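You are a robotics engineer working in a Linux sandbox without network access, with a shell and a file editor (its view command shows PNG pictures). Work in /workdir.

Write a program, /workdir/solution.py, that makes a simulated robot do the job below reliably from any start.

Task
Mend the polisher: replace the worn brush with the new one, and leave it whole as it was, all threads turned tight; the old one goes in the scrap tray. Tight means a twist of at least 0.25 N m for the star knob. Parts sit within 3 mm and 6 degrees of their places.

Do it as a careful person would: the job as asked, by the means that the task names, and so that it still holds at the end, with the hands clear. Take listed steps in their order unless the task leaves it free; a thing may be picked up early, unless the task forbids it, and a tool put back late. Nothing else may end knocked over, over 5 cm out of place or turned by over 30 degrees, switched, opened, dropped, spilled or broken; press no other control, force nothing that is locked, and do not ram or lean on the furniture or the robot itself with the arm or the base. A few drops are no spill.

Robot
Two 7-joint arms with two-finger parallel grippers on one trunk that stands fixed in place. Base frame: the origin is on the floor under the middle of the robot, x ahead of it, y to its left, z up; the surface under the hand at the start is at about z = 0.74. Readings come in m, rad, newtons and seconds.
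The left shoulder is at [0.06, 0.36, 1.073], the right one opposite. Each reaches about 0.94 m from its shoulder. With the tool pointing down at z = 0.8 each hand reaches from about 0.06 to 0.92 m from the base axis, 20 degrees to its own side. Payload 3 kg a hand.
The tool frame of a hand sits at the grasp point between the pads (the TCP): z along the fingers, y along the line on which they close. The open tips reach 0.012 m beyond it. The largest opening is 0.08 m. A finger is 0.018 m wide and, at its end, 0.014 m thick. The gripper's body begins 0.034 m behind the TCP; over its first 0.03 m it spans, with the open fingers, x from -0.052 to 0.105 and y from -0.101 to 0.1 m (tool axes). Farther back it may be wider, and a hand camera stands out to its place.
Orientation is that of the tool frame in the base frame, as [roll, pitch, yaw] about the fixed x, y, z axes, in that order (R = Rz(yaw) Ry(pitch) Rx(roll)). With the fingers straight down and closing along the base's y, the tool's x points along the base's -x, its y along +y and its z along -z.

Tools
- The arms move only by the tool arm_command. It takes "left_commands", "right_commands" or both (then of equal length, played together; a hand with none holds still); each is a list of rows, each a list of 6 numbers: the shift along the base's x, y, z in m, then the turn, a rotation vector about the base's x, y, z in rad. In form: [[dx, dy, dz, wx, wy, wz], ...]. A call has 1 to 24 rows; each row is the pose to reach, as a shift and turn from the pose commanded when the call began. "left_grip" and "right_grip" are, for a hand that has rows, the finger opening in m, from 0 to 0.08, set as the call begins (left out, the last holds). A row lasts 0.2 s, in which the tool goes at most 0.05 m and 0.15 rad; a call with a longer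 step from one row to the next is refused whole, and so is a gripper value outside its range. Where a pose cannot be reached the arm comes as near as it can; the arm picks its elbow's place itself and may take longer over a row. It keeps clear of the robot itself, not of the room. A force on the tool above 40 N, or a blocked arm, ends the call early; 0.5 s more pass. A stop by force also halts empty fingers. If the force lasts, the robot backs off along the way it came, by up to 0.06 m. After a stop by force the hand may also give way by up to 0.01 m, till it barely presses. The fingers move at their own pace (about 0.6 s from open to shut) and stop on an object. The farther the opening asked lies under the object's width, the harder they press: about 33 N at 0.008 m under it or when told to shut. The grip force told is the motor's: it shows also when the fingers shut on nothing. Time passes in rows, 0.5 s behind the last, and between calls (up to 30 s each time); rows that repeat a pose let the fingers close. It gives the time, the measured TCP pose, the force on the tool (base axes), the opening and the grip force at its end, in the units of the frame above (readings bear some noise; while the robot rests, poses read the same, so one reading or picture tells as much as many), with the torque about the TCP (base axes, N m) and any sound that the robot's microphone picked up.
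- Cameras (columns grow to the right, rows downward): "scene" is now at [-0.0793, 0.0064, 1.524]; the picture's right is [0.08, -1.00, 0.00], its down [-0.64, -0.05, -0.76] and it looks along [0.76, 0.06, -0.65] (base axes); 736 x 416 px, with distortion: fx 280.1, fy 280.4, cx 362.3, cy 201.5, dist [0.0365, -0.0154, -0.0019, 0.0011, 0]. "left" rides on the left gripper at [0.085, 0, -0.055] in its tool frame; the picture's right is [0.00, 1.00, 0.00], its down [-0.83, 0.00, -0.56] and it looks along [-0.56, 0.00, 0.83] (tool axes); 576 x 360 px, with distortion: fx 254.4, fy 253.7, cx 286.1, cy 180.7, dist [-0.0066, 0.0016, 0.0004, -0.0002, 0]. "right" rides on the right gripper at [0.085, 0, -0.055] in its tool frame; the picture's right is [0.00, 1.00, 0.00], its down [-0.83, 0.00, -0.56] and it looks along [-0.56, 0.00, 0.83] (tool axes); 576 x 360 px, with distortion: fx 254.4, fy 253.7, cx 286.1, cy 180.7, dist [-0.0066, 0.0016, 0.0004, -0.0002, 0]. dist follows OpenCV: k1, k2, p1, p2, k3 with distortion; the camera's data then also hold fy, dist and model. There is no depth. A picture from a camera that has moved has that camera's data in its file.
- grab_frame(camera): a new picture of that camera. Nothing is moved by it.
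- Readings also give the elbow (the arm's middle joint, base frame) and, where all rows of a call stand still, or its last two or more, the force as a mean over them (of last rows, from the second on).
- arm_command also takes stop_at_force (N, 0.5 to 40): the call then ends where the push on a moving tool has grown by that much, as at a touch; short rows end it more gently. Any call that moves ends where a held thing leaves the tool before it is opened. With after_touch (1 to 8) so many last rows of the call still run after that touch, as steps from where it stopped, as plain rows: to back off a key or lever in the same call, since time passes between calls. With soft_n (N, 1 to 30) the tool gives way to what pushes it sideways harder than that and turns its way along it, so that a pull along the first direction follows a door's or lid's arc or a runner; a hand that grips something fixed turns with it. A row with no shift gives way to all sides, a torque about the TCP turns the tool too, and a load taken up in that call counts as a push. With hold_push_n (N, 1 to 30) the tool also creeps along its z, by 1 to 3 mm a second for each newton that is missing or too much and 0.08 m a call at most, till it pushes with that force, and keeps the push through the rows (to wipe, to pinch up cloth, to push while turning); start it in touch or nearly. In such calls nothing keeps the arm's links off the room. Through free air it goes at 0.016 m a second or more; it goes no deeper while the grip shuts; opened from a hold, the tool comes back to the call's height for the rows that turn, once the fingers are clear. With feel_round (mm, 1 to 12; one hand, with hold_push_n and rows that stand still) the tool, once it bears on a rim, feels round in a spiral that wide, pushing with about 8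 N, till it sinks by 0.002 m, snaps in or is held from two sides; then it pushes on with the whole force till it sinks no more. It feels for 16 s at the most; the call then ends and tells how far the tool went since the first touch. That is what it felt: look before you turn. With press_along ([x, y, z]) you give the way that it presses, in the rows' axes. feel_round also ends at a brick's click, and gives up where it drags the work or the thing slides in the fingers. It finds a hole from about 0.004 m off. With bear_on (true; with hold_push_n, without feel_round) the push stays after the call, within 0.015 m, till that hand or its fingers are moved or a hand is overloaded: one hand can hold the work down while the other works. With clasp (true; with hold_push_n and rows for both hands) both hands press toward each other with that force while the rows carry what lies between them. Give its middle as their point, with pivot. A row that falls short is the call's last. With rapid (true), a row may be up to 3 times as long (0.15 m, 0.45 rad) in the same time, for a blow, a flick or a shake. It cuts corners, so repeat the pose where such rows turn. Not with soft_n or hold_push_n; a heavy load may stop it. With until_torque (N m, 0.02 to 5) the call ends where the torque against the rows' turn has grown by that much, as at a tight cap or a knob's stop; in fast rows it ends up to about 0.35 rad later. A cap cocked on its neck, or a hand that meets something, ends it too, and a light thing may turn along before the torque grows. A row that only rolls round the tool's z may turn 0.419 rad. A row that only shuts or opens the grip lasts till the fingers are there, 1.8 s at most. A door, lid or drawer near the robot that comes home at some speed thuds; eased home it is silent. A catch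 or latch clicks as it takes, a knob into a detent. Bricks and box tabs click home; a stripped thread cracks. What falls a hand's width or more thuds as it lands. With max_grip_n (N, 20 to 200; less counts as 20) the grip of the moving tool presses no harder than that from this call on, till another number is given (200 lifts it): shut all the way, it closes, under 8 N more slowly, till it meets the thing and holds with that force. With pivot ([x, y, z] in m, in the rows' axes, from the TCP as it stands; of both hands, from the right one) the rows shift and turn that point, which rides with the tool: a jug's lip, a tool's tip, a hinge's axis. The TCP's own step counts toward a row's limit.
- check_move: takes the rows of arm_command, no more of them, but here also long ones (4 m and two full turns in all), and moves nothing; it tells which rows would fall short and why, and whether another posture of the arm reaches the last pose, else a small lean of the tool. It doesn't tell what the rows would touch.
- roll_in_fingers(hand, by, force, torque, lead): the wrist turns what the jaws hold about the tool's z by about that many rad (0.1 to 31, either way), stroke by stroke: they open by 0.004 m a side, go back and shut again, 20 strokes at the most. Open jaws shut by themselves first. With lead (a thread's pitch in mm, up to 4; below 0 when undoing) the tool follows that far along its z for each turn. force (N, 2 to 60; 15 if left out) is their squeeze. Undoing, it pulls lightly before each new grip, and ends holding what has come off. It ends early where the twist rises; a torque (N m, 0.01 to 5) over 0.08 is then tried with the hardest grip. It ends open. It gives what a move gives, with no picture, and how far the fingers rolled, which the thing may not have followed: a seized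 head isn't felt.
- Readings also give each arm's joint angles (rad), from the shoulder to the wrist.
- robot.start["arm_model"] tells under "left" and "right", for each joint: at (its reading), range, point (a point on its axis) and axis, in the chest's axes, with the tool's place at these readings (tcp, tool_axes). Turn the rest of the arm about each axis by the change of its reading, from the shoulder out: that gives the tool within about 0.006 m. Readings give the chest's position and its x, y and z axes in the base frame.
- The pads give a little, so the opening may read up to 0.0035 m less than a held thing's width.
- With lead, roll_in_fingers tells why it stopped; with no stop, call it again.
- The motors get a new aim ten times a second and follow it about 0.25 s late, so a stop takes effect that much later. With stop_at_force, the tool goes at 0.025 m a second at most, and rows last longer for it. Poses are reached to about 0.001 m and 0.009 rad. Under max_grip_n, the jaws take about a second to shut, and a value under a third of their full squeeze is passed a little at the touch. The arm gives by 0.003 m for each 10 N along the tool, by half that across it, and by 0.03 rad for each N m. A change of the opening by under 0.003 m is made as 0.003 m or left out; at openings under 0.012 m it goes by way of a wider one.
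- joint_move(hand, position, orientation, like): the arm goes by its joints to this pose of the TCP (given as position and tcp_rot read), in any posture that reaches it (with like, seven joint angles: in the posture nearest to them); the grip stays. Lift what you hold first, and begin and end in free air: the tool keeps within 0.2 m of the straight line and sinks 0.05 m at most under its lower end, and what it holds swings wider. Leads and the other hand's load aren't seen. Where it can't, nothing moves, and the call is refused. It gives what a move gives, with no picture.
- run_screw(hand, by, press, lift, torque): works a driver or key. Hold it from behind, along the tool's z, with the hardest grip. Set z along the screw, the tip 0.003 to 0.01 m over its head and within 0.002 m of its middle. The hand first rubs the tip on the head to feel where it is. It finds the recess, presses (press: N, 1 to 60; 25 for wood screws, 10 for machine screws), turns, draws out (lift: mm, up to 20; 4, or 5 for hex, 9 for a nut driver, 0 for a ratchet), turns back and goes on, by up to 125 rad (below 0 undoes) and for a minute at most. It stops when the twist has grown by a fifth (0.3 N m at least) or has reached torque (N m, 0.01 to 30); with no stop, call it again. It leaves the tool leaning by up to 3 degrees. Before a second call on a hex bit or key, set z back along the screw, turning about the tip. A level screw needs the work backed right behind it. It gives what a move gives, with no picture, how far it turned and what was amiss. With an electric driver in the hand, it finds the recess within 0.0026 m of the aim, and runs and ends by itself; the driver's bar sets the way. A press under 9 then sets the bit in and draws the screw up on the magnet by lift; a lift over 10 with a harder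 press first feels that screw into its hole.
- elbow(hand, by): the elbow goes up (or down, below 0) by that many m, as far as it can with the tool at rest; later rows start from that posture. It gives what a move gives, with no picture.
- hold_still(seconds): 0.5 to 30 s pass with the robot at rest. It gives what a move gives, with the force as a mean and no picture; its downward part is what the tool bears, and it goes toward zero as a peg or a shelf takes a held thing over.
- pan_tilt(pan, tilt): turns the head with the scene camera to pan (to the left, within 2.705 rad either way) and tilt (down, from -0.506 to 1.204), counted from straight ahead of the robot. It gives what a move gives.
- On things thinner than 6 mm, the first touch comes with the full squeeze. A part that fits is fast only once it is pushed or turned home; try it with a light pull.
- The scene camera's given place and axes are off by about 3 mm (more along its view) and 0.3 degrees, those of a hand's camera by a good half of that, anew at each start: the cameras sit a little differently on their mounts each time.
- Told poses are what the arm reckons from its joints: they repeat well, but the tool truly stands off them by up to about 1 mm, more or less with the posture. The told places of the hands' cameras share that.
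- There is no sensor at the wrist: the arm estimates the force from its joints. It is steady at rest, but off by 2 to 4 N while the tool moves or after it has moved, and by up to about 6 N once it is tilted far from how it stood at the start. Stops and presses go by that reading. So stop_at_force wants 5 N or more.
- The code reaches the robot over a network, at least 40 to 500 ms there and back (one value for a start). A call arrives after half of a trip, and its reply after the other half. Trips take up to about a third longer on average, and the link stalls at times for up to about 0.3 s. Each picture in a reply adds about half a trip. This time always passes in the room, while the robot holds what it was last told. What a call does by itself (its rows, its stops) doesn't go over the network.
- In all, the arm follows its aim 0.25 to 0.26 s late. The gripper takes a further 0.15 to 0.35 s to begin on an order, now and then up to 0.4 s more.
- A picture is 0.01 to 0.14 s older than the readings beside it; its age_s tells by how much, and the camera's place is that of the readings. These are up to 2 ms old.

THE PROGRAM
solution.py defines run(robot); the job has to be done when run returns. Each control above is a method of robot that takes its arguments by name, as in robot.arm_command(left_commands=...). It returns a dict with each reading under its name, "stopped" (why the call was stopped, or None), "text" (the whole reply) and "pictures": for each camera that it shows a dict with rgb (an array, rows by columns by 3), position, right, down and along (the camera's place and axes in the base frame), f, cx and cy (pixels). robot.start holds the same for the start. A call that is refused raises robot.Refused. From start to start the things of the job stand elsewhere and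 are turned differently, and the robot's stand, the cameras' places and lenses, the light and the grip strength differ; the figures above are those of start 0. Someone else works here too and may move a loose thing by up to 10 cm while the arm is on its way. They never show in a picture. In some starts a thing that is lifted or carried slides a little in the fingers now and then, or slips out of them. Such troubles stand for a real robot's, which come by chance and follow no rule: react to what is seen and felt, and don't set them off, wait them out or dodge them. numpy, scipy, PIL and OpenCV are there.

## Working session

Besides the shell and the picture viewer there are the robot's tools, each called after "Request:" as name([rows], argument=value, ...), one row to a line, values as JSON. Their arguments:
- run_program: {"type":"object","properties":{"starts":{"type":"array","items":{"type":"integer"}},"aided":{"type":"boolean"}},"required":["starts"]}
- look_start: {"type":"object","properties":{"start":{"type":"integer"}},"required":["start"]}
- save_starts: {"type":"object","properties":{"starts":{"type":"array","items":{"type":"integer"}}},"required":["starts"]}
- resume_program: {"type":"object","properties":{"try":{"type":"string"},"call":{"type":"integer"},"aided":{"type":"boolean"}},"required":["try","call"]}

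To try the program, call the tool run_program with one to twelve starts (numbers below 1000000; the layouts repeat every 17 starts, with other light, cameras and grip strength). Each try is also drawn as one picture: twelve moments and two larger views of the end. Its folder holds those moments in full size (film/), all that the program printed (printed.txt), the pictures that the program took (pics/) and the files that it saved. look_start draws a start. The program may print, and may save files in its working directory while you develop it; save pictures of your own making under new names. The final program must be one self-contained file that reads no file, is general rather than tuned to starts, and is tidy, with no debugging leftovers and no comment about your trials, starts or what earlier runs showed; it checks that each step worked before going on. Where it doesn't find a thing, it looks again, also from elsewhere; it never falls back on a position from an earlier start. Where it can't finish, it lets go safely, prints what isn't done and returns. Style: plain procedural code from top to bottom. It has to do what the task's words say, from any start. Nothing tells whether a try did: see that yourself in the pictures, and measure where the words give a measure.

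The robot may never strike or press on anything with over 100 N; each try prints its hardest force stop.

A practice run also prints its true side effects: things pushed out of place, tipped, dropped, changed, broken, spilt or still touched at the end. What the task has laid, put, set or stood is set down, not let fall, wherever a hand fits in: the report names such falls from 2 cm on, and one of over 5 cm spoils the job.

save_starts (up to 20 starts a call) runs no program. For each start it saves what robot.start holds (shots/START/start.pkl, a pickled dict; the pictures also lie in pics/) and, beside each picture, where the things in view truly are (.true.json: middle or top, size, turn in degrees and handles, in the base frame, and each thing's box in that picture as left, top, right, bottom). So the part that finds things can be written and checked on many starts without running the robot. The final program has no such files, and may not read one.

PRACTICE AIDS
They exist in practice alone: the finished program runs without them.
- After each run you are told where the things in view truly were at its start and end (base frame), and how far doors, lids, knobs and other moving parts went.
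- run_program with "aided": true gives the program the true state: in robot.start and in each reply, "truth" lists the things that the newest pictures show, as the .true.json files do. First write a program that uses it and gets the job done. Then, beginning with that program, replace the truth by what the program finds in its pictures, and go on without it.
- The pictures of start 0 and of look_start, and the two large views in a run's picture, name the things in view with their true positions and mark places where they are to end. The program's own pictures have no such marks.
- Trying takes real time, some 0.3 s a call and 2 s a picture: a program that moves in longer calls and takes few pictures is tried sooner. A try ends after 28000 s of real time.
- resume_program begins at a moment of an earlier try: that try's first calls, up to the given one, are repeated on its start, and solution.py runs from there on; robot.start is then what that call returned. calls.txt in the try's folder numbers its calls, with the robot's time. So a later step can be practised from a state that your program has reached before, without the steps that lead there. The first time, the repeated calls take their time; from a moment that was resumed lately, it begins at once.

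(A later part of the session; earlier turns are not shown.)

```bash
cd /workdir && cat dev/core.py dev/mot.py dev/vis.py dev/dbg.py
```

```text
import cv2
import numpy as np
from scipy.optimize import least_squares
from scipy.spatial.transform import Rotation

TABLE = 0.74
SPINDLE_TOP = TABLE + 0.223
SLANT = 48.0
UP = np.array([0.0, 0.0, 1.0])
SIDE = {"left": 1.0, "right": -1.0}

# The hand as balls in the tool frame: x, y, z, radius.
HAND_BALLS = np.array(
    [[0, y, -0.054, 0.021] for y in (-0.085, -0.055, -0.028, 0, 0.028, 0.055, 0.085)]
    + [[0, y, -0.085, 0.028] for y in (-0.08, -0.04, 0, 0.04, 0.08)]
    + [[-0.038, 0, -0.062, 0.025], [0.09, 0, -0.065, 0.022], [0, 0, -0.14, 0.06], [0, 0, -0.2, 0.06],
       [0, 0, -0.26, 0.055]])

FINGER_BALLS = np.array([[0, y, z, 0.013] for y in (-0.047, -0.023, 0.023, 0.047) for z in (0, -0.022)])

now = {}


class Failed(Exception):
    """A step that did not work."""


def note(reply):
    now.update({key: value for key, value in reply.items() if key != "pictures"})
    return reply


def tool_pose(hand):
    return np.array(now[hand + "_position"]), Rotation.from_euler("xyz", now[hand + "_tcp_rot"]).as_matrix()


def joints(hand):
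    return np.array(now[hand + "_joint angles"])


def at(xy, z):
    return np.array([xy[0], xy[1], z])


def attitude(heading, slant=0.0):
    """Fingers leaning by slant toward heading (degrees), the camera on the side they lean to."""
    return Rotation.from_euler("xyz", [180, -slant, heading], degrees=True).as_matrix()


def arm_frames(hand, q):
    model = now["arm_model"][hand]
    turn = np.tile(np.array(now["chest axes"]).T, (len(q), 1, 1))
    shift = np.tile(now["chest position"], (len(q), 1))
    points, axes = [], []
    for i, (point, axis) in enumerate(zip(np.array(model["point"]), np.array(model["axis"]))):
        points.append(turn @ point + shift)
        axes.append(turn @ axis)
        step = Rotation.from_rotvec(np.outer(q[:, i] - model["at"][i], axis / np.linalg.norm(axis))).as_matrix()
        turn = turn @ step
        shift = points[-1] - turn @ point
    return (turn @ np.array(model["tcp"]) + shift, turn @ np.array(model["tool_axes"]).T,
            np.stack(points, 1), np.stack(axes, 1))


def solve_joints(hand, position, turns, q, rounds=40):
    low, high = np.array(now["arm_model"][hand]["range"]).T
    low[3] = 0.48
    for _ in range(rounds):
        tcp, turn, points, axes = arm_frames(hand, q)
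        miss = np.hstack([position - tcp, 0.3 * Rotation.from_matrix(turns @ turn.transpose(0, 2, 1)).as_rotvec()])
        jac = np.concatenate([np.cross(axes, tcp[:, None] - points), 0.3 * axes], 2)
        step = (jac @ np.linalg.solve(jac.transpose(0, 2, 1) @ jac + 2e-4 * np.eye(6), miss[..., None]))[..., 0]
        step /= np.maximum(1, np.abs(step).max(1, keepdims=True) / 0.3)
        q = np.clip(q + step, low + 0.02, high - 0.02)
    return q, np.linalg.norm(miss, axis=1)


def clearance(hand, q, posts, reach=None):
    """Least gap between the arm and upright posts (x, y, radius, top), for each posture.

    With reach, the fingers count too, and a ball of that radius between them."""
    tcp, turn, points, _ = arm_frames(hand, q)
    shape = HAND_BALLS if reach is None else np.vstack([HAND_BALLS, FINGER_BALLS, [0, 0, 0, reach]])
    forearm = [points[:, 4] + share * (points[:, 3] - points[:, 4]) for share in (0, 0.25, 0.5, 0.75, 1)]
    balls = np.concatenate([tcp[:, None] + shape[:, :3] @ turn.transpose(0, 2, 1), np.stack(forearm, 1)], 1)
    radii = np.r_[shape[:, 3], 0.1, 0.1, 0.08, 0.07, 0.08]
    aside = np.linalg.norm(balls[:, :, None, :2] - posts[:, :2], axis=3) - posts[:, 2]
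    above = balls[:, :, None, 2] - posts[:, 3]
    gaps = np.hypot(np.maximum(aside, 0), np.maximum(above, 0)) - radii[:, None]
    return gaps.min((1, 2))


def strain(hand, q):
    """How awkward a posture is: near a joint's end, stretched, with a straight wrist or a swung elbow."""
    low, high = np.array(now["arm_model"][hand]["range"]).T
    margin = np.minimum(q - low, high - q)
    _, _, points, _ = arm_frames(hand, q)
    inward = 0.24 - SIDE[hand] * points[:, 3, 1]
    return (30 * (np.maximum(0.4 - margin, 0) ** 2).sum(1) + 8 * np.maximum(0.95 - q[:, 3], 0) ** 2
            + 2.5 * np.maximum(0.5 - q[:, 5], 0) + 0.5 * q[:, 2] ** 2 + 6 * np.maximum(inward, 0))


def approaches(hand, xy, heights, slant, posts, headings=None):
    """Ways to work straight down through the heights at xy: costs, headings and the postures at the top."""
    outward = np.array(xy) - arm_frames(hand, joints(hand)[None])[2][0, 0, :2]
    bearing = np.arctan2(outward[1], outward[0])
    if headings is None:
        headings = np.degrees(bearing) + (np.arange(-105, 106, 15) if slant else np.arange(0, 360, 30))
    wrists = [(q5, q7) for q5 in ((-1.7, 0, 1.7) if slant else (0,)) for q7 in (-2.9, -1.0, 1.0)]
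    seeds = np.array([[-SIDE[hand] * bearing - q3, 0.7, q3, 1.7, q5, 0.7, q7]
                      for q3 in (-0.4, 0, 0.4) for q5, q7 in wrists])
    heading = np.repeat(headings, len(seeds))
    q = np.tile(seeds, (len(headings), 1))
    turns = np.array([attitude(h, slant) for h in heading])
    cost, top = np.zeros(len(q)), None
    for z in heights:
        q, miss = solve_joints(hand, at(xy, z), turns, q, 40 if top is None else 15)
        top = q if top is None else top
        gap = clearance(hand, q, posts)
        cost = np.maximum(cost, strain(hand, q) + 100 * np.maximum(0.03 - gap, 0)
                          + np.where((miss > 0.002) | (gap < 0.002), np.inf, 0))
    good = np.isfinite(cost)
    return cost[good], heading[good], top[good]


def look(robot, camera):
    return note(robot.grab_frame(camera=camera))["pictures"][camera]


def glide(robot, hand, position, turn=None, grip=None, step=0.04, **options):
    """A straight move. Tells why it stopped early, which only the options may cause."""
    start, was = tool_pose(hand)
    twist = np.zeros(3) if turn is None else Rotation.from_matrix(turn @ was.T).as_rotvec()
    shift = np.asarray(position) - start
    count = int(np.clip(np.ceil(max(np.linalg.norm(shift) / step, np.linalg.norm(twist) / 0.13)), 1, 23))
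    rows = [(np.r_[shift, twist] * (i + 1) / count).tolist() for i in range(count)]
    if grip is not None:
        options[hand + "_grip"] = grip
    reply = note(robot.arm_command(**{hand + "_commands": rows + rows[-1:]}, **options))
    if reply["stopped"] and "as was asked" not in reply["stopped"]:
        raise Failed(reply["stopped"])
    if "out of reach" in reply["text"] and np.linalg.norm(tool_pose(hand)[0] - position) > 0.004:
        raise Failed(f"the {hand} hand fell short")
    return reply["stopped"]


def set_grip(robot, hand, opening):
    note(robot.arm_command(**{hand + "_commands": [[0.0] * 6], hand + "_grip": opening}))
    return now[hand + "_opening"]


def swing(robot, hand, position, turn, q, posts, reach=0.012):
    """A move by the joints into the posture q, arching over whatever stands in the way."""
    start = joints(hand)
    for arch in (0.0, 0.15, 0.3, 0.45, 0.6):
        middle = (start + q) / 2 - arch * np.eye(7)[1]
        path = np.vstack([np.linspace(start, middle, 25), np.linspace(middle, q, 25)])
        gaps = clearance(hand, path, posts, reach)
        if (gaps > np.minimum(np.linspace(gaps[0], gaps[-1], 50), 0.035) - 0.006).all():
            break
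    else:
        raise Failed(f"no clear way for the {hand} hand")
    stops = [(position, turn, q)]
    if arch:
        tcp, axes, _, _ = arm_frames(hand, middle[None])
        stops.insert(0, (tcp[0], axes[0], middle))
    for point, axes, posture in stops:
        reply = note(robot.joint_move(hand=hand, position=np.asarray(point).tolist(), like=posture.tolist(),
                                      orientation=Rotation.from_matrix(axes).as_euler("xyz").tolist()))
        if reply["stopped"]:
            raise Failed(reply["stopped"])


def rest(robot, hand, posts):
    position, turn = np.array([0.42, 0.42 * SIDE[hand], 1.17]), attitude(180)
    q, _ = solve_joints(hand, position, turn[None], np.array([[0, -0.4, 0, 2.3, 0, 1.2, 0.0]]))
    swing(robot, hand, position, turn, q[0], posts)


def lens(pic):
    return np.array([[pic["f"], 0, pic["cx"]], [0, pic.get("fy", pic["f"]), pic["cy"]], [0, 0, 1]]), np.array(
        pic.get("dist", np.zeros(5)), float)


def camera_axes(pic):
    return np.array([pic["right"], pic["down"], pic["along"]])


def project(pic, points):
    local = (np.asarray(points) - pic["position"]) @ camera_axes(pic).T
    matrix, (k1, k2, p1, p2, k3) = lens(pic)
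    x, y = np.moveaxis(np.clip(local[..., :2] / np.maximum(local[..., 2:], 1e-3), -1.8, 1.8), -1, 0)
    r2 = np.minimum(x * x + y * y, 2.5)
    gain = 1 + r2 * (k1 + r2 * (k2 + r2 * k3))
    u = x * gain + 2 * p1 * x * y + p2 * (r2 + 2 * x * x)
    v = y * gain + p1 * (r2 + 2 * y * y) + 2 * p2 * x * y
    return np.stack([matrix[0, 0] * u + matrix[0, 2], matrix[1, 1] * v + matrix[1, 2]], -1)


def on_level(pic, pixels, z):
    """Where the rays through these pixels meet the level z."""
    flat = cv2.undistortPoints(np.array(pixels, float).reshape(-1, 1, 2), *lens(pic))[:, 0]
    rays = np.c_[flat, np.ones(len(flat))] @ camera_axes(pic)
    return pic["position"] + rays * ((z - pic["position"][2]) / np.minimum(rays[:, 2:], -1e-3))


def sample(image, pixels, outside=0.0):
    pixels = np.asarray(pixels, np.float32)
    rows = pixels.reshape(-1, pixels.shape[-2], 2)
    values = cv2.remap(np.asarray(image, np.float32), rows, None, cv2.INTER_LINEAR, borderValue=(outside,) * 4)
    return values.reshape(pixels.shape[:-1] + image.shape[2:])


def tints(pic):
    """Log redness, blueness and brightness of each pixel, counted from those of the green table."""
    logs = np.log(cv2.GaussianBlur(pic["rgb"].astype(np.float32), (0, 0), 0.7) + 6)
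    values = np.dstack([logs[..., 0] - logs[..., 1], logs[..., 2] - logs[..., 1], logs[..., 1]])
    green = (values[..., 0] < -0.1) & (values[..., 0] + values[..., 1] < -0.35) & (values[..., 2] > 3.6)
    if green.sum() < 500:
        raise Failed("the table is not in view")
    return values - np.median(values[green], axis=0)


def table_pixels(tint):
    return (tint[..., 0] < 0.11) & (np.hypot(tint[..., 0], tint[..., 1]) < 0.2)


def outline(pic, xy, profile):
    """The picture's mask of an upright round thing, given as (radius, height) pairs."""
    angles = np.linspace(0, 2 * np.pi, 24, endpoint=False)
    rings = [project(pic, np.c_[xy[0] + r * np.cos(angles), xy[1] + r * np.sin(angles), np.full(24, z)])
             for r, z in profile]
    mask = np.zeros(pic["rgb"].shape[:2], np.uint8)
    for pair in zip(rings, rings[1:]):
        cv2.fillConvexPoly(mask, cv2.convexHull(np.round(np.vstack(pair)).astype(np.int32)), 1)
    return mask > 0


def survey_room(pic, known):
    """Posts for whatever else stands on or round the table, and the places where the table is bare."""
    bare = cv2.morphologyEx(table_pixels(tints(pic)).astype(np.uint8), cv2.MORPH_OPEN, np.ones((3, 3)))
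    _, labels, stats, _ = cv2.connectedComponentsWithStats(bare)
    bare = labels == 1 + stats[1:, cv2.CC_STAT_AREA].argmax()
    board = cv2.fillConvexPoly(np.zeros(bare.shape, np.uint8), cv2.convexHull(cv2.findNonZero(np.uint8(bare))), 1)
    for x, y, radius, top in known:
        bare |= outline(pic, (x, y), [(radius + 0.022, TABLE - 0.005), (radius + 0.022, top + 0.01)])
    others = cv2.morphologyEx(board * ~bare, cv2.MORPH_OPEN, np.ones((5, 5)))
    for contour in cv2.findContours(others, cv2.RETR_EXTERNAL, cv2.CHAIN_APPROX_SIMPLE)[0]:
        bare = cv2.fillConvexPoly(np.uint8(bare), cv2.convexHull(contour), 0)
    cells = np.mgrid[0.2:1.25:0.02, -0.95:0.96:0.02].reshape(2, -1).T
    levels = np.arange(0, 0.31, 0.03)
    columns = np.concatenate([np.repeat(cells[:, None], len(levels), 1),
                              np.tile(TABLE + levels[:, None], (len(cells), 1, 1))], 2)
    hidden = sample(bare, project(pic, columns)) < 0.5
    height = np.cumprod(hidden, 1).sum(1).reshape(53, -1)
    rim = (height > 0) & (height > cv2.erode(height.astype(np.uint8), np.ones((3, 3))))
    rim = rim.ravel() & (cells[:, 0] > 0.5)
    posts = np.c_[cells[rim], np.full(rim.sum(), 0.012), TABLE + 0.03 * height.ravel()[rim]]
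    room = 0.02 * cv2.distanceTransform(np.pad(height == 0, 1).astype(np.uint8), cv2.DIST_L2, 5)[1:-1, 1:-1]
    return posts, cells[room.ravel() > 0.14]


import pickle
_look = look
_count = [0]
def look(robot, camera, tag=''):
    pic = _look(robot, camera)
    _count[0] += 1
    name = f'{_count[0]:03d}_{camera}_{tag}'
    pickle.dump({'pic': pic, 'now': {k: v for k, v in now.items() if k != 'arm_model'}}, open(name + '.pkl', 'wb'))
    cv2.imwrite(name + '.png', pic['rgb'][:, :, ::-1])
    return pic
def log(*a):
    with open('log.txt', 'a') as f: print(*a, file=f)
def truth(): return {t['name']: t for t in now.get('truth', [])}
def say(tag, h, name=None):
    extra = [l[:90] for l in now['text'].split('\n') if not l.startswith(('left_', 'right_', 'chest', 'head', 't:', 'left joints', 'right joints', 'taken'))]
    t = truth().get(name)
    rel = '' if t is None else '%s rel %s tilt %s yaw %s' % (t['centre'], np.round((np.array(t['centre']) - now[h + '_position']) * 1000).astype(int).tolist(), t['tilt'], t['yaw'])
    log(tag, 't', now['t'], now[h + '_position'], 'F', now[h + '_force'], 'Mz', now[h + '_moment'][2], 'op', now[h + '_opening'], now[h + '_grasp_force'], rel, extra or '')
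```

```bash
cd /workdir && cat dev/e8.py; cat tmp/lab.py; cat tmp/v.py
```

```text
PITCH = 0.0015
PARTS = {
    "star knob": dict(height=0.023, radius=0.022, width=0.040, hold=0.0185, slant=0, seat=TABLE + 0.210),
    "brass collar": dict(height=0.018, radius=0.014, width=0.027, hold=0.0155, slant=0, seat=TABLE + 0.192),
    "wool buff": dict(height=0.046, radius=0.044, width=0.030, hold=0.043, slant=SLANT, seat=TABLE + 0.146),
    "worn brush": dict(height=0.046, radius=0.044, width=0.030, hold=0.043, slant=SLANT, seat=TABLE + 0.100),
    "new brush": dict(height=0.046, radius=0.044, width=0.030, hold=0.043, slant=SLANT, seat=TABLE + 0.100),
}
W = {}
def posts_now(skip=None, stack=True):
    c, t = W['c'], W['t']
    P = [[*c, 0.058, 0.84], [*c, 0.103, 0.757]]
    if skip != 'tray': P.append([*t, 0.1, 0.77])
    if stack:
        P += [[*c, 0.008, SPINDLE_TOP]] + [[*c, PARTS[n]['radius'], PARTS[n]['seat'] + PARTS[n]['height']] for n in W['stack']]
    P += [[*xy, PARTS[n]['radius'], TABLE + PARTS[n]['height']] for n, xy in W['lying'].items() if n != skip]
    return np.vstack([W['room'], P])
def top_of(n): return SPINDLE_TOP + PARTS[n]['hold'] + 0.015
def site(h, n, xy=None, skip=None):
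    p = PARTS[n]
    if xy is None: return approaches(h, W['c'], [top_of(n), p['seat'] + p['hold']], p['slant'], posts_now(n, False))
    return approaches(h, xy, [0.98, 0.88, TABLE + p['hold']], p['slant'], posts_now(skip or n))
def pair(hands, n, xy, skip=None):
    best = (np.inf,)
    for h in hands:
        a, b = site(h, n), site(h, n, xy, skip)
        if len(a[0]) == 0 or len(b[0]) == 0: continue
        C = a[0][:, None] + b[0][None] + 0.8 * np.linalg.norm(a[2][:, None] - b[2][None], axis=2)
        C = C + 0.1 * np.linalg.norm(a[2] - joints(h), axis=1)[:, None]
        i, j = np.unravel_index(C.argmin(), C.shape)
        if C[i, j] < best[0]: best = (C[i, j], h, attitude(a[1][i], PARTS[n]['slant']), a[2][i], attitude(b[1][j], PARTS[n]['slant']), b[2][j])
    log('plan', n, best[:2], np.round(best[3], 1), np.round(best[5], 1))
    h = best[1]
    if W.get('active') not in (None, h): rest(robot_, W['active'], posts_now())
    W['active'] = h
    return best[1:]
def park_spot(h):
    free = W['free']; P = posts_now()[len(W['room']):]
    gap = (np.linalg.norm(free[:, None] - P[:, :2], axis=2) - P[:, 2]).min(1)
    r = np.linalg.norm(free - [0.06, 0.36 * SIDE[h]], axis=1)
    cost = np.linalg.norm(free - W['c'], axis=1) + 3 * np.maximum(0.5 - r, 0) + 3 * np.maximum(r - 0.65, 0) + 10 * np.maximum(0.11 - gap, 0) + 3 * np.maximum(free[:, 0] - W['c'][0] + 0.05, 0)
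    return free[cost.argmin()]
def roll(robot, h, ang, lead=0.0, grip=None, **kw):
    n = int(np.ceil(abs(ang) / 0.41))
    rows = [[0.0] * 6] * (4 if grip else 0) + [[0, 0, -lead * ang / 6.283 * (i + 1) / n, 0, 0, -ang * (i + 1) / n] for i in range(n)]
    if grip: kw[h + '_grip'] = grip
    return note(robot.arm_command(**{h + '_commands': rows}, **kw))
def room_to_roll(h, sign):
    return (1.6 - joints(h)[6]) if -SIDE[h] * sign > 0 else (joints(h)[6] + 3.1)
def tpos(n): return np.array(truth()[n]['centre'][:2])
def set_down(robot, h, n, xy, turn, q, floor=TABLE):
    p = PARTS[n]
    swing(robot, h, at(xy, 0.98), turn, q, posts_now(), p['hold'] + 0.01); say('carried', h, n)
    glide(robot, h, at(xy, floor + p['hold'] + 0.01), turn); look(robot, h, 'low'); say('low', h, n)
    glide(robot, h, at(xy, floor + p['hold'] - 0.008), step=0.003, stop_at_force=5); say('touch', h, n)
    set_grip(robot, h, 0.06); glide(robot, h, at(xy, 0.98)); say('laid', h, n)
def take_off(robot, h, n, turn, q):
    p = PARTS[n]; c = W['c']
    swing(robot, h, at(c, top_of(n)), turn, q, posts_now()); look(robot, h, 'above_' + n[-4:]); say('above', h, n)
    glide(robot, h, at(c, p['seat'] + p['hold']), turn, step=0.02, grip=0.06); set_grip(robot, h, 0); look(robot, h, 'gripped_' + n[-4:]); say('gripped', h, n)
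    glide(robot, h, at(c, top_of(n)), step=0.012); look(robot, h, 'off_' + n[-4:]); say('off', h, n); W['stack'].remove(n)
def pick(robot, h, n, turn, q):
    p = PARTS[n]; xy = W['lying'][n]
    swing(robot, h, at(xy, 0.98), turn, q, posts_now()); look(robot, h, 'high_' + n[-4:]); say('high', h, n)
    for k in range(3):
        xy = tpos(n); glide(robot, h, at(xy, TABLE + p['height'] + 0.04), turn, grip=0.06); look(robot, h, 'near_' + n[-4:]); say('near', h, n)
        if np.linalg.norm(tpos(n) - xy) < 0.002: break
    glide(robot, h, at(xy, TABLE + p['hold']), turn, step=0.02); set_grip(robot, h, 0); look(robot, h, 'picked_' + n[-4:]); say('picked', h, n)
    del W['lying'][n]; glide(robot, h, at(xy, 0.98), turn); say('lifted', h, n)
def put_on(robot, h, n, turn, q):
    p = PARTS[n]; c = W['c']
    swing(robot, h, at(c, top_of(n)), turn, q, posts_now(), p['hold'] + 0.005); look(robot, h, 'brought_' + n[-4:]); say('brought', h, n)
    if now[h + '_opening'] < 0.01: raise Failed('lost ' + n)
    rng = np.random.default_rng(int(c[0] * 1000) + len(n)); a = rng.uniform(0, 6.28)
    for off in (rng.choice([0.0015, 0.002, 0.0025, 0.003]), 0):
        aim = tool_pose(h)[0][:2] + c - tpos(n) + off * np.array([np.cos(a), np.sin(a)])
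        glide(robot, h, at(aim, SPINDLE_TOP + p['hold'] + 0.004), turn); say('aim off %.1f %s' % (off * 1000, (tpos(n) - c).round(3)), h, n)
        s = glide(robot, h, at(aim, SPINDLE_TOP + p['hold'] - 0.012), step=0.003, stop_at_force=8); say('enter depth %.1f' % (1000 * (SPINDLE_TOP + p['hold'] - tool_pose(h)[0][2])), h, n)
        if tool_pose(h)[0][2] < SPINDLE_TOP + p['hold'] - 0.003: break
        glide(robot, h, at(aim, SPINDLE_TOP + p['hold'] + 0.004))
    aim = aim - off * np.array([np.cos(a), np.sin(a)])
    if n == 'star knob':
        glide(robot, h, at(aim, tool_pose(h)[0][2])); return
    glide(robot, h, at(aim, tool_pose(h)[0][2] - 0.002))
    glide(robot, h, at(aim, p['seat'] + p['hold'] - 0.006), step=0.005, stop_at_force=10); say('seat', h, n)
    set_grip(robot, h, 0.06); glide(robot, h, at(aim, top_of(n)), step=0.02); look(robot, h, 'on_' + n[-4:]); say('on', h, n); W['stack'].append(n)
def job(robot):
    global robot_; robot_ = robot
    note(robot.start); T = truth(); K = 'star knob'
    c = W['c'] = tpos('upright shoe polisher'); t = W['t'] = np.array(T['shine scrap']['top'][:2])
    for h in SIDE: rest(robot, h, np.array([[*c, 0.06, 0.975]]))
    pic = look(robot, 'scene', 'survey'); W['lying'] = {'new brush': tpos('new brush')}; W['stack'] = ['worn brush', 'wool buff', 'brass collar', K]
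    W['room'] = np.zeros((0, 4)); W['room'], W['free'] = survey_room(pic, posts_now())
    A = 'left' if c[1] > 0 else 'right'
    spot = park_spot(A); h, t1, q1, t2, q2 = pair([A], K, spot)
    swing(robot, h, at(c, top_of(K)), t1, q1, posts_now()); look(robot, h, 'knob1'); say('knob', h, K)
    roll(robot, h, room_to_roll(h, 1), grip=0.06); look(robot, h, 'knob2'); say('knob', h, K)
    glide(robot, h, at(c, PARTS[K]['seat'] + PARTS[K]['hold']), step=0.02)
    total = 0
    for k in range(14):
        set_grip(robot, h, 0); say('grip', h, K); ang = room_to_roll(h, -1); total += ang
        roll(robot, h, -ang, PITCH); say('undo %.1f q %s' % (total, joints(h).round(2)), h, K)
        if total > 34:
            p = tool_pose(h)[0]; s = glide(robot, h, p + 0.008 * UP, step=0.004, stop_at_force=8); say('pull', h, K)
            if not s: break
            glide(robot, h, p)
        roll(robot, h, room_to_roll(h, 1), grip=0.06)
    glide(robot, h, at(c, top_of(K)), step=0.012); look(robot, h, 'off_knob'); say('off', h, K); W['stack'].remove(K)
    set_down(robot, h, K, spot, t2, q2); W['lying'][K] = spot
    for n in ('brass collar', 'wool buff'):
        spot = park_spot(A); h, t1, q1, t2, q2 = pair([A], n, spot)
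        take_off(robot, h, n, t1, q1); set_down(robot, h, n, spot, t2, q2); W['lying'][n] = spot
    n = 'worn brush'; t = t - 0.012 * (t - [0.06, -0.36]) / np.linalg.norm(t - [0.06, -0.36])
    h, t1, q1, t2, q2 = pair(SIDE, n, t, 'tray'); take_off(robot, h, n, t1, q1); set_down(robot, h, n, t, t2, q2, TABLE + 0.004); look(robot, h, 'tray')
    for n in ('new brush', 'wool buff', 'brass collar', K):
        h, t1, q1, t2, q2 = pair(SIDE if n == 'new brush' else [A], n, W['lying'][n])
        if n == 'new brush':
            look(robot, 'scene', 'mid'); swing(robot, h, at(c, top_of(n)), t1, q1, posts_now()); look(robot, h, 'bare')
        pick(robot, h, n, t2, q2); put_on(robot, h, n, t1, q1)
    total = 0
    while total < 30:
        ang = min(room_to_roll(h, 1), 30.1 - total); total += ang
        if ang > 0.1: r = roll(robot, h, ang, PITCH, until_torque=0.6); say('turn %.1f' % total, h, K)
        if total >= 30 or now['stopped']: break
        roll(robot, h, -room_to_roll(h, -1), grip=0.06); set_grip(robot, h, 0); say('grip', h, K)
    for k in range(3):
        note(robot.roll_in_fingers(hand=h, by=15, lead=1.5, torque=0.4)); say('tighten', h, K)
        if now['stopped']: break
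    glide(robot, h, at(c, top_of(K)), step=0.02); look(robot, h, 'done'); say('done', h, K)
    W['stack'].append(K); rest(robot, h, posts_now()); look(robot, 'scene', 'end')
def run(robot):
    try: job(robot)
    except Exception as e:
        import traceback; log(traceback.format_exc()); print('FAILED', repr(e)[:200])
import pickle,glob,sys,time
exec(open('/workdir/fin/a_const.py').read()+open('/workdir/fin/b_vis.py').read())
np.set_printoptions(precision=4,suppress=True,linewidth=170)
def load(f,cal=None):
    d=pickle.load(open(f,'rb')); now.clear(); now.update(d['now']); cam=f.split('/')[-1].split('_')[1]
    T={t['name']:t for t in now.get('truth',[])}
    lying.clear(); stack.clear(); held.clear()
    if 'upright shoe polisher' in T:
        t=T['upright shoe polisher']; lying[MOTOR]=np.array(t['centre'][:2]); scene[MOTOR]=t['yaw']
    if 'shine scrap' in T: t=T['shine scrap']; lying[TRAY]=np.array(t['top'][:2]); scene[TRAY]=t['yaw']
    for n in (WORN,NEW,BUFF,COLLAR,KNOB):
        if n in T:
            c=np.array(T[n]['centre']); foot=c-UP*PARTS[n]['height']/2
            if cam in SIDE and now[cam+'_grasp_force']>10 and now[cam+'_opening']>0.02 and np.linalg.norm(c-tool_pose(cam)[0])<0.03:
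                held[cam]=(n,tool_pose(cam)[1].T@(foot-tool_pose(cam)[0]))
            elif c[2]<0.8: lying[n]=c[:2]
            elif abs(foot[2]-PARTS[n]['seat'])<0.004: stack.append(n)
    return prepared(d['pic'],cam),cam,T
def draw(img,pic,clouds,col):
    m=silhouette(pic,clouds); cs=cv2.findContours(m,cv2.RETR_LIST,cv2.CHAIN_APPROX_NONE)[0]; cv2.drawContours(img,cs,-1,col,1)
import cv2,sys,numpy as np
# v.py out scale cols files...
out,s,cols=sys.argv[1],float(sys.argv[2]),int(sys.argv[3])
ims=[]
for f in sys.argv[4:]:
    crop=None
    if ':' in f: f,c=f.split(':'); crop=[int(x) for x in c.split(',')]
    i=cv2.imread(f)
    if crop: i=i[crop[1]:crop[3],crop[0]:crop[2]]
    i=cv2.resize(i,None,fx=s,fy=s,interpolation=cv2.INTER_CUBIC if s>1 else cv2.INTER_AREA)
    cv2.putText(i,f.split('/')[-1][:-4],(4,14),0,0.5,(0,0,255),1); ims.append(i)
H=max(i.shape[0] for i in ims);W=max(i.shape[1] for i in ims)
ims=[cv2.copyMakeBorder(i,0,H-i.shape[0],0,W-i.shape[1],0) for i in ims]
while len(ims)%cols: ims.append(np.zeros_like(ims[0]))
cv2.imwrite(out,np.vstack([np.hstack(ims[r:r+cols]) for r in range(0,len(ims),cols)]))
```

```bash
cd /workdir && cat dev/e11.py; echo -------; cat tmp/t4.py; echo ------; ls runs/011_start0 runs/012_start0 runs/008_start1 | head -220; ls shots/0 shots/0/pics
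```

```text
PITCH = 0.0015
PARTS = {
    "star knob": dict(height=0.023, radius=0.022, width=0.040, hold=0.0185, slant=0, seat=TABLE + 0.210),
    "brass collar": dict(height=0.018, radius=0.014, width=0.027, hold=0.0155, slant=0, seat=TABLE + 0.192),
    "wool buff": dict(height=0.046, radius=0.044, width=0.030, hold=0.043, slant=SLANT, seat=TABLE + 0.146),
    "worn brush": dict(height=0.046, radius=0.044, width=0.030, hold=0.043, slant=SLANT, seat=TABLE + 0.100),
    "new brush": dict(height=0.046, radius=0.044, width=0.030, hold=0.043, slant=SLANT, seat=TABLE + 0.100),
}
W = {}
def posts_now(skip=None, stack=True):
    c, t = W['c'], W['t']
    P = [[*c, 0.058, 0.84], [*c, 0.103, 0.757]]
    if skip != 'tray': P.append([*t, 0.1, 0.77])
    if stack:
        P += [[*c, 0.008, SPINDLE_TOP]] + [[*c, PARTS[n]['radius'], PARTS[n]['seat'] + PARTS[n]['height']] for n in W['stack']]
    P += [[*xy, PARTS[n]['radius'], TABLE + PARTS[n]['height']] for n, xy in W['lying'].items() if n != skip]
    return np.vstack([W['room'], P])
def top_of(n): return SPINDLE_TOP + PARTS[n]['hold'] + 0.015
def site(h, n, xy=None, skip=None):
    p = PARTS[n]
    if xy is None: return approaches(h, W['c'], [top_of(n), p['seat'] + p['hold']], p['slant'], posts_now(n, False))
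    return approaches(h, xy, [0.98, 0.88, TABLE + p['hold']], p['slant'], posts_now(skip or n))
def pair(hands, n, xy, skip=None):
    best = (np.inf,)
    for h in hands:
        a, b = site(h, n), site(h, n, xy, skip)
        if len(a[0]) == 0 or len(b[0]) == 0: continue
        C = a[0][:, None] + b[0][None] + 0.8 * np.linalg.norm(a[2][:, None] - b[2][None], axis=2)
        C = C + 0.1 * np.linalg.norm(a[2] - joints(h), axis=1)[:, None]
        i, j = np.unravel_index(C.argmin(), C.shape)
        if C[i, j] < best[0]: best = (C[i, j], h, attitude(a[1][i], PARTS[n]['slant']), a[2][i], attitude(b[1][j], PARTS[n]['slant']), b[2][j])
    log('plan', n, best[:2], np.round(best[3], 1), np.round(best[5], 1))
    h = best[1]
    if W.get('active') not in (None, h): rest(robot_, W['active'], posts_now())
    W['active'] = h
    return best[1:]
def park_spot(h):
    free = W['free']; P = posts_now()[len(W['room']):]
    gap = (np.linalg.norm(free[:, None] - P[:, :2], axis=2) - P[:, 2]).min(1)
    r = np.linalg.norm(free - [0.06, 0.36 * SIDE[h]], axis=1)
    cost = np.linalg.norm(free - W['c'], axis=1) + 3 * np.maximum(0.5 - r, 0) + 3 * np.maximum(r - 0.65, 0) + 10 * np.maximum(0.11 - gap, 0) + 3 * np.maximum(free[:, 0] - W['c'][0] + 0.05, 0)
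    return free[cost.argmin()]
def roll(robot, h, ang, lead=0.0, grip=None, **kw):
    n = int(np.ceil(abs(ang) / 0.41))
    rows = [[0.0] * 6] * (4 if grip else 0) + [[0, 0, -lead * ang / 6.283 * (i + 1) / n, 0, 0, -ang * (i + 1) / n] for i in range(n)]
    if grip: kw[h + '_grip'] = grip
    return note(robot.arm_command(**{h + '_commands': rows}, **kw))
def room_to_roll(h, sign):
    return (1.6 - joints(h)[6]) if -SIDE[h] * sign > 0 else (joints(h)[6] + 3.1)
def tpos(n): return np.array(truth()[n]['centre'][:2])
def set_down(robot, h, n, xy, turn, q, floor=TABLE):
    p = PARTS[n]
    swing(robot, h, at(xy, 0.98), turn, q, posts_now(), p['hold'] + 0.01); say('carried', h, n)
    glide(robot, h, at(xy, floor + p['hold'] + 0.01), turn); look(robot, h, 'low'); say('low', h, n)
    glide(robot, h, at(xy, floor + p['hold'] - 0.008), step=0.003, stop_at_force=5); say('touch', h, n)
    set_grip(robot, h, 0.06); glide(robot, h, at(xy, 0.98)); say('laid', h, n)
def take_off(robot, h, n, turn, q):
    p = PARTS[n]; c = W['c']
    swing(robot, h, at(c, top_of(n)), turn, q, posts_now()); look(robot, h, 'above_' + n[-4:]); say('above', h, n)
    glide(robot, h, at(c, p['seat'] + p['hold']), turn, step=0.02, grip=0.06); set_grip(robot, h, 0); look(robot, h, 'gripped_' + n[-4:]); say('gripped', h, n)
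    glide(robot, h, at(c, top_of(n)), step=0.012); look(robot, h, 'off_' + n[-4:]); say('off', h, n); W['stack'].remove(n)
def pick(robot, h, n, turn, q):
    p = PARTS[n]; xy = W['lying'][n]
    swing(robot, h, at(xy, 0.98), turn, q, posts_now()); look(robot, h, 'high_' + n[-4:]); say('high', h, n)
    for k in range(3):
        xy = tpos(n); glide(robot, h, at(xy, TABLE + p['height'] + 0.04), turn, grip=0.06); look(robot, h, 'near_' + n[-4:]); say('near', h, n)
        if np.linalg.norm(tpos(n) - xy) < 0.002: break
    glide(robot, h, at(xy, TABLE + p['hold']), turn, step=0.02); set_grip(robot, h, 0); look(robot, h, 'picked_' + n[-4:]); say('picked', h, n)
    del W['lying'][n]; glide(robot, h, at(xy, 0.98), turn); say('lifted', h, n)
def put_on(robot, h, n, turn, q):
    p = PARTS[n]; c = W['c']
    swing(robot, h, at(c, top_of(n)), turn, q, posts_now(), p['hold'] + 0.005); look(robot, h, 'brought_' + n[-4:]); say('brought', h, n)
    if now[h + '_opening'] < 0.01: raise Failed('lost ' + n)
    rng = np.random.default_rng(int(c[0] * 1000) + len(n)); a = rng.uniform(0, 6.28)
    for off in (rng.choice([0.0015, 0.002, 0.0025, 0.003]), 0):
        aim = tool_pose(h)[0][:2] + c - tpos(n) + off * np.array([np.cos(a), np.sin(a)])
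        glide(robot, h, at(aim, SPINDLE_TOP + p['hold'] + 0.004), turn); say('aim off %.1f %s' % (off * 1000, (tpos(n) - c).round(3)), h, n)
        s = glide(robot, h, at(aim, SPINDLE_TOP + p['hold'] - 0.012), step=0.003, stop_at_force=8); say('enter depth %.1f' % (1000 * (SPINDLE_TOP + p['hold'] - tool_pose(h)[0][2])), h, n)
        if tool_pose(h)[0][2] < SPINDLE_TOP + p['hold'] - 0.003: break
        glide(robot, h, at(aim, SPINDLE_TOP + p['hold'] + 0.004))
    aim = aim - off * np.array([np.cos(a), np.sin(a)])
    if n == 'star knob':
        glide(robot, h, at(aim, tool_pose(h)[0][2])); return
    glide(robot, h, at(aim, tool_pose(h)[0][2] - 0.002))
    glide(robot, h, at(aim, p['seat'] + p['hold'] - 0.006), step=0.005, stop_at_force=10); say('seat', h, n)
    set_grip(robot, h, 0.06); glide(robot, h, at(aim, top_of(n)), step=0.02); look(robot, h, 'on_' + n[-4:]); say('on', h, n); W['stack'].append(n)
ARM = {'left': {'at': [0.08151, -0.31974, 0.10489, 2.22687, 0.03456, 1.23255, 0.16912], 'range': [[-2.86234, 2.86234], [-1.72788, 1.72788], [-2.86234, 2.86234], [0.10472, 3.03687], [-2.86234, 2.86234], [-0.57596, 3.12414], [-3.64774, 2.07694]], 'point': [[0.06, 0.36, 0.0], [0.06, 0.36, 0.0], [-0.039, 0.3681, 0.3], [0.0379, 0.3531, 0.3258], [0.4215, 0.2845, 0.2763], [0.4215, 0.2845, 0.2763], [0.5083, 0.2697, 0.1694]], 'axis': [[0.0, 0.0, -1.0], [0.0814, 0.9967, 0.0], [0.3133, -0.0256, -0.9493], [0.1801, 0.9831, 0.0329], [-0.93, 0.1592, 0.3314], [0.1689, 0.9856, 0.0003], [-0.0005, -0.0002, 1.0]], 'slides': [False, False, False, False, False, False, False], 'tcp': [0.5083, 0.2697, 0.0694], 'tool_axes': [[-1.0, 0.0006, -0.0005], [0.0006, 1.0, 0.0002], [0.0005, 0.0002, -1.0]]}, 'right': {'at': [0.11432, -0.31329, 0.11013, 2.22268, 0.0377, 1.2336, 0.21118], 'range': [[-2.86234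, 2.86234], [-1.72788, 1.72788], [-2.86234, 2.86234], [0.10472, 3.03687], [-2.86234, 2.86234], [-0.57596, 3.12414], [-3.64774, 2.07694]], 'point': [[0.06, -0.36, 0.0], [0.06, -0.36, 0.0], [-0.0368, -0.3711, 0.3006], [0.0397, -0.3532, 0.3259], [0.4203, -0.2702, 0.2755], [0.4203, -0.2702, 0.2755], [0.5061, -0.2521, 0.1683]], 'axis': [[0.0, 0.0, 1.0], [-0.114, 0.9935, 0.0], [-0.3062, -0.0351, 0.9513], [-0.2171, 0.9756, -0.0339], [0.9226, 0.1938, -0.3335], [-0.205, 0.9788, 0.0016], [-0.0031, 0.001, -1.0]], 'slides': [False, False, False, False, False, False, False], 'tcp': [0.5058, -0.252, 0.0683], 'tool_axes': [[-1.0, 0.0048, 0.0031], [0.0048, 1.0, 0.001], [-0.0031, 0.001, -1.0]]}}

import json
def spun(h, s, k): return attitude(h, s) @ Rotation.from_euler('z', k, degrees=True).as_matrix()
def ways(hand, stops, posts, headings):
    outward = stops[0][0][:2] - arm_frames(hand, joints(hand)[None])[2][0, 0, :2]
    bearing = np.arctan2(outward[1], outward[0])
    seeds = np.array([[-SIDE[hand] * bearing - q3, 0.7, q3, 1.7, q5, 0.7, q7] for q3 in (-0.4, 0, 0.4) for q5 in (-1, 0, 1) for q7 in (-2.9, -1, 1)])
    heading = np.repeat(headings, len(seeds)); q = np.tile(seeds, (len(headings), 1)); cost, top = np.zeros(len(q)), None
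    for p, s, k in stops:
        q, miss = solve_joints(hand, p, np.array([spun(h, s, k) for h in heading]), q, 40 if top is None else 15)
        top = q if top is None else top
        gap = clearance(hand, q, posts)
        cost = np.maximum(cost, strain(hand, q) + 100 * np.maximum(0.03 - gap, 0) + np.where((miss > 0.002) | (gap < 0.002), np.inf, 0))
    i = cost.argmin(); return cost[i], heading[i], top[i]
def views(robot, h, n, heading, tag):
    xy = tpos(n); f = np.array([np.cos(np.radians(heading)), np.sin(np.radians(heading))])
    glide(robot, h, at(xy, 0.84), attitude(heading)); look(robot, h, tag + 'a')
    glide(robot, h, at(xy - 0.04 * f, 0.84), attitude(heading, 30)); look(robot, h, tag + 'b')
    say('seen ' + tag, h, n); log('   ', truth()[n])
def stroke(robot, h, n, G, heading, s1, s2, z2, wide):
    glide(robot, h, G + 0.06 * UP, attitude(heading, s1), grip=wide)
    glide(robot, h, G, attitude(heading, s1), step=0.005, stop_at_force=8); say(' down', h, n)
    set_grip(robot, h, 0); say(' grip', h, n)
    glide(robot, h, at(G, max(G[2], z2) + 0.012)); glide(robot, h, at(G, max(G[2], z2) + 0.012), attitude(heading, s2)); say(' turned', h, n)
    glide(robot, h, at(G, z2 - 0.008), step=0.003, stop_at_force=5); say(' touch', h, n)
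    set_grip(robot, h, min(now[h + '_opening'] + 0.008, 0.08)); note(robot.hold_still(seconds=1)); say(' opened', h, n)
    glide(robot, h, tool_pose(h)[0] + 0.08 * UP, grip=wide); say(' up', h, n)

def face(robot, h, n, G, heading, k, s1, s2):
    f = np.array([np.cos(np.radians(heading)), np.sin(np.radians(heading)), 0]); R = spun(heading, s1, k)
    glide(robot, h, at(G - 0.05 * R[:, 2], 0.88), R, grip=0.06); glide(robot, h, G - 0.05 * R[:, 2], R)
    glide(robot, h, G, R, step=0.005, stop_at_force=8); say(' down', h, n)
    set_grip(robot, h, 0); say(' grip', h, n)
    R = spun(heading, s2, k)
    glide(robot, h, at(G, 0.84)); glide(robot, h, at(G, 0.84), R); say(' turned', h, n)
    glide(robot, h, at(G, 0.79), step=0.003, stop_at_force=5); say(' touch', h, n)
    set_grip(robot, h, 0.06); say(' opened', h, n)
    glide(robot, h, tool_pose(h)[0] - 0.05 * R[:, 2], step=0.005); say(' back', h, n)
    glide(robot, h, at(tool_pose(h)[0], 0.88))
def views(robot, h, n, heading, tag):
    xy = tpos(n); f = np.array([np.cos(np.radians(heading)), np.sin(np.radians(heading))])
    glide(robot, h, at(xy, 0.88), attitude(heading)); look(robot, h, tag + 'a')
    glide(robot, h, at(xy - 0.04 * f, 0.88), attitude(heading, 30)); look(robot, h, tag + 'b')
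    say('seen ' + tag, h, n); log('   ', truth()[n])
def job(robot):
    global robot_; robot_ = robot
    note(robot.start); now['arm_model'] = ARM; set_grip(robot, 'right', 0.06)
    glide(robot, 'right', at(tool_pose('right')[0], 1.0))
    for h in SIDE: rest(robot, h, np.array([[0.715, 0, 0.06, 0.975]]))
    look(robot, 'scene', 'survey'); log(truth())
    c = W['c'] = tpos('upright shoe polisher'); W['t'] = np.array([0.84, -0.29]); W['stack'] = []
    W['lying'] = {n: tpos(n) for n in PARTS if n in truth()}; W['room'] = np.array([[2, 2, 0.01, 0.7]])
    for n in ('wool buff', 'new brush'):
        xy = tpos(n); h = 'left' if xy[1] > 0 else 'right'
        cost, heading, q = ways(h, [(at(xy, 0.98), 0, 0), (at(xy, 0.783), 48, 0), (at(xy, 0.783), 0, 0), (at(xy, 0.783), -42, 0), (at(xy, 0.82), 0, 0)], posts_now(n), np.arange(0, 360, 15)); log(n, h, cost, heading, q)
        f = np.array([np.cos(np.radians(heading)), np.sin(np.radians(heading))])
        swing(robot, h, at(xy, 0.98), attitude(heading), q, posts_now())
        k = 90 if joints(h)[6] * SIDE[h] > -0.8 * SIDE[h] else -90
        views(robot, h, n, heading, n[-4:] + '0')
        stroke(robot, h, n, at(xy, TABLE + 0.041), heading, 48, -42, TABLE + 0.044, 0.06)
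        views(robot, h, n, heading, n[-4:] + 'side')
        face(robot, h, n, at(tpos(n) - 0.01 * f, TABLE + 0.078), heading, k, 0, -40)
        views(robot, h, n, heading, n[-4:] + 'lean')
        for depth, r in ((0.044, 0.03), (0.02, -0.036)):
            xy = tpos(n) + r * f
            glide(robot, h, at(xy, 0.85), attitude(heading), grip=0.0)
            glide(robot, h, at(xy, TABLE + 0.012 + depth), step=0.004, stop_at_force=8); say(' pressed', h, n)
            glide(robot, h, at(xy, 0.85), step=0.005); set_grip(robot, h, 0.06)
            views(robot, h, n, heading, n[-4:] + 'press')
        face(robot, h, n, at(tpos(n) + 0.022 * f, TABLE + 0.056), heading, k, -40, 40)
        views(robot, h, n, heading, n[-4:] + 'end')
        glide(robot, h, at(xy, 0.98), attitude(heading)); rest(robot, h, posts_now())
def run(robot):
    try: job(robot)
    except Exception as e:
        import traceback; log(traceback.format_exc()); print('FAILED', repr(e)[:200])
-------
exec(open('/workdir/tmp/lab.py').read())
for run in ['009_start108','009_start114','009_start104','009_start109','009_start105','009_start117']:
    E=[]; scene.clear()
    for f in sorted(glob.glob(f'/workdir/runs/{run}/*knob[12].pkl')):
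        pic,cam,T=load(f); p=fit_rims(pic,stacked(),at(lying[MOTOR],TABLE),np.diag([0.008,0.008,0.006]),pic['fingers']); E.append((p,tool_pose(cam)[1]))
    A=np.vstack([np.c_[np.eye(3)[:,:2],-R] for p,R in E]); b=np.concatenate([p-TABLE*UP for p,R in E]); x=np.linalg.lstsq(A,b,rcond=None)[0]
    scene[cam]=x[2:]; H=cam; print(run,cam,'e',np.round(x[2:]*1000,1),'c err',np.round((x[:2]-lying[MOTOR])*1000,1))
    out=[]
    for f in sorted(glob.glob(f'/workdir/runs/{run}/*_{H}_*.pkl')):
        tag=f.split('/')[-1][:-4]; pic,cam,T=load(f); blind=pic['fingers']|pic['load']; s=''
        if any(k in tag for k in ('above','bare','_on_','done','brought_llar','brought_knob','high_rush')):
            c=at(lying[MOTOR],TABLE)
            try: s+=' c %s'%np.round((fit_rims(pic,stacked(),c+[.003,-.002,0],np.diag([0.008,0.008,0.006])[:2],blind)-c)[:2]*1000,1)
            except Failed: pass
        if 'near' in tag:
            n=[k for k in lying if k[-4:]==tag[-4:] and k!=WORN][0]; c=at(lying[n],TABLE)
            if np.linalg.norm(c[:2]-tool_pose(cam)[0][:2])<.02:
                xy,_,tilt,q=fit_outline([pic],n,c[:2]+[.006,.004])
                s+=' R %s q %.2f E %s'%(np.round((xy-c[:2])*1000,1),q,np.round((fit_rims(pic,SHAPE[n],at(xy,TABLE),np.diag([0.003,0.003,0.006])[:2],blind,n!=KNOB)-c)[:2]*1000,1))
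        if cam in held and any(k in tag for k in ('low','brought','off')):
            n,ft=held[cam]; tcp,R=tool_pose(cam); c=tcp+R@ft; f_=at(R[:2,0]/np.linalg.norm(R[:2,0]),0)
            sp=np.array([0.008*UP,0.0015*R[:,1]]+([0.003*f_] if PARTS[n]['slant'] else [])); d=fit_rims(pic,SHAPE[n],c-0.002*UP,sp,pic['fingers'],n!=KNOB)-c
            s+=' held x %.1f y %.1f z %.1f'%(1000*d@f_,1000*d@R[:,1],1000*d[2])
        if s: out.append(tag[4:].replace(H+'_','')+s)
    print('   '+' | '.join(out))
------
runs/008_start1:
001_scene_survey.pkl
001_scene_survey.png
002_left_hover.pkl
002_left_hover.png
003_left_near.pkl
003_left_near.png
004_left_held.pkl
004_left_held.png
005_left_over.pkl
005_left_over.png
006_left_low.pkl
006_left_low.png
007_left_after.pkl
007_left_after.png
008_right_knob.pkl
008_right_knob.png
calls.txt
film
film.png
pics
printed.txt
solution.py

runs/011_start0:
001_scene_survey.pkl
001_scene_survey.png
002_right_knob0a.pkl
002_right_knob0a.png
003_right_knob0b.pkl
003_right_knob0b.png
004_right_knob1a.pkl
004_right_knob1a.png
005_right_knob1b.pkl
005_right_knob1b.png
006_right_knob2a.pkl
006_right_knob2a.png
007_right_knob2b.pkl
007_right_knob2b.png
008_right_knob3a.pkl
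008_right_knob3a.png
009_right_knob3b.pkl
009_right_knob3b.png
010_right_knob4a.pkl
010_right_knob4a.png
011_right_knob4b.pkl
011_right_knob4b.png
012_right_llar0a.pkl
012_right_llar0a.png
013_right_llar0b.pkl
013_right_llar0b.png
014_right_llar1a.pkl
014_right_llar1a.png
015_right_llar1b.pkl
015_right_llar1b.png
calls.txt
film
film.png
log.txt
pics
printed.txt
solution.py

runs/012_start0:
001_scene_survey.pkl
001_scene_survey.png
002_right_buff0a.pkl
002_right_buff0a.png
003_right_buff0b.pkl
003_right_buff0b.png
004_right_buffsidea.pkl
004_right_buffsidea.png
005_right_buffsideb.pkl
005_right_buffsideb.png
006_right_buffleana.pkl
006_right_buffleana.png
007_right_buffleanb.pkl
007_right_buffleanb.png
008_right_buffpressa.pkl
008_right_buffpressa.png
009_right_buffpressb.pkl
009_right_buffpressb.png
010_right_buffpressa.pkl
010_right_buffpressa.png
011_right_buffpressb.pkl
011_right_buffpressb.png
012_right_buffenda.pkl
012_right_buffenda.png
013_right_buffendb.pkl
013_right_buffendb.png
014_left_rush0a.pkl
014_left_rush0a.png
015_left_rush0b.pkl
015_left_rush0b.png
016_left_rushsidea.pkl
016_left_rushsidea.png
017_left_rushsideb.pkl
017_left_rushsideb.png
018_left_rushleana.pkl
018_left_rushleana.png
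019_left_rushleanb.pkl
019_left_rushleanb.png
020_left_rushpressa.pkl
020_left_rushpressa.png
021_left_rushpressb.pkl
021_left_rushpressb.png
022_left_rushpressa.pkl
022_left_rushpressa.png
023_left_rushpressb.pkl
023_left_rushpressb.png
024_left_rushenda.pkl
024_left_rushenda.png
025_left_rushendb.pkl
025_left_rushendb.png
calls.txt
film
film.png
log.txt
pics
printed.txt
solution.py
shots/0:
pics
start.pkl

shots/0/pics:
000_left.json
000_left.png
000_left.true.json
000_right.json
000_right.png
000_right.true.json
000_scene.json
000_scene.png
000_scene.true.json
```

View /workdir/start0/pics/000_scene.png

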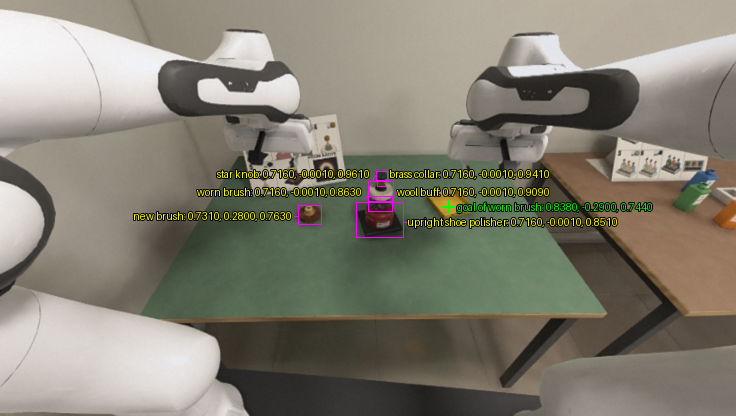

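```bash
cd /workdir && ls runs/009_start108/*.png | xargs -n1 basename | tr '\n' ' '; python3 tmp/v.py tmp/a.png 0.7 4 $(ls runs/009_start108/0*.png | head -20)
```

```text
001_scene_survey.png 002_left_knob1.png 003_left_knob2.png 004_left_off_knob.png 005_left_low.png 006_left_above_llar.png 007_left_gripped_llar.png 008_left_off_llar.png 009_left_low.png 010_left_above_buff.png 011_left_gripped_buff.png 012_left_off_buff.png 013_left_low.png 014_right_above_rush.png 015_right_gripped_rush.png 016_right_off_rush.png 017_right_low.png 018_right_tray.png 019_scene_mid.png 020_left_bare.png 021_left_high_rush.png 022_left_near_rush.png 023_left_picked_rush.png 024_left_brought_rush.png 025_left_on_rush.png 026_left_high_buff.png 027_left_near_buff.png 028_left_picked_buff.png 029_left_brought_buff.png 030_left_on_buff.png 031_left_high_llar.png 032_left_near_llar.png 033_left_picked_llar.png 034_left_brought_llar.png 035_left_on_llar.png 036_left_high_knob.png 037_left_near_knob.png 038_left_picked_knob.png 039_left_brought_knob.png 040_left_done.png 041_scene_end.png film.png 
```

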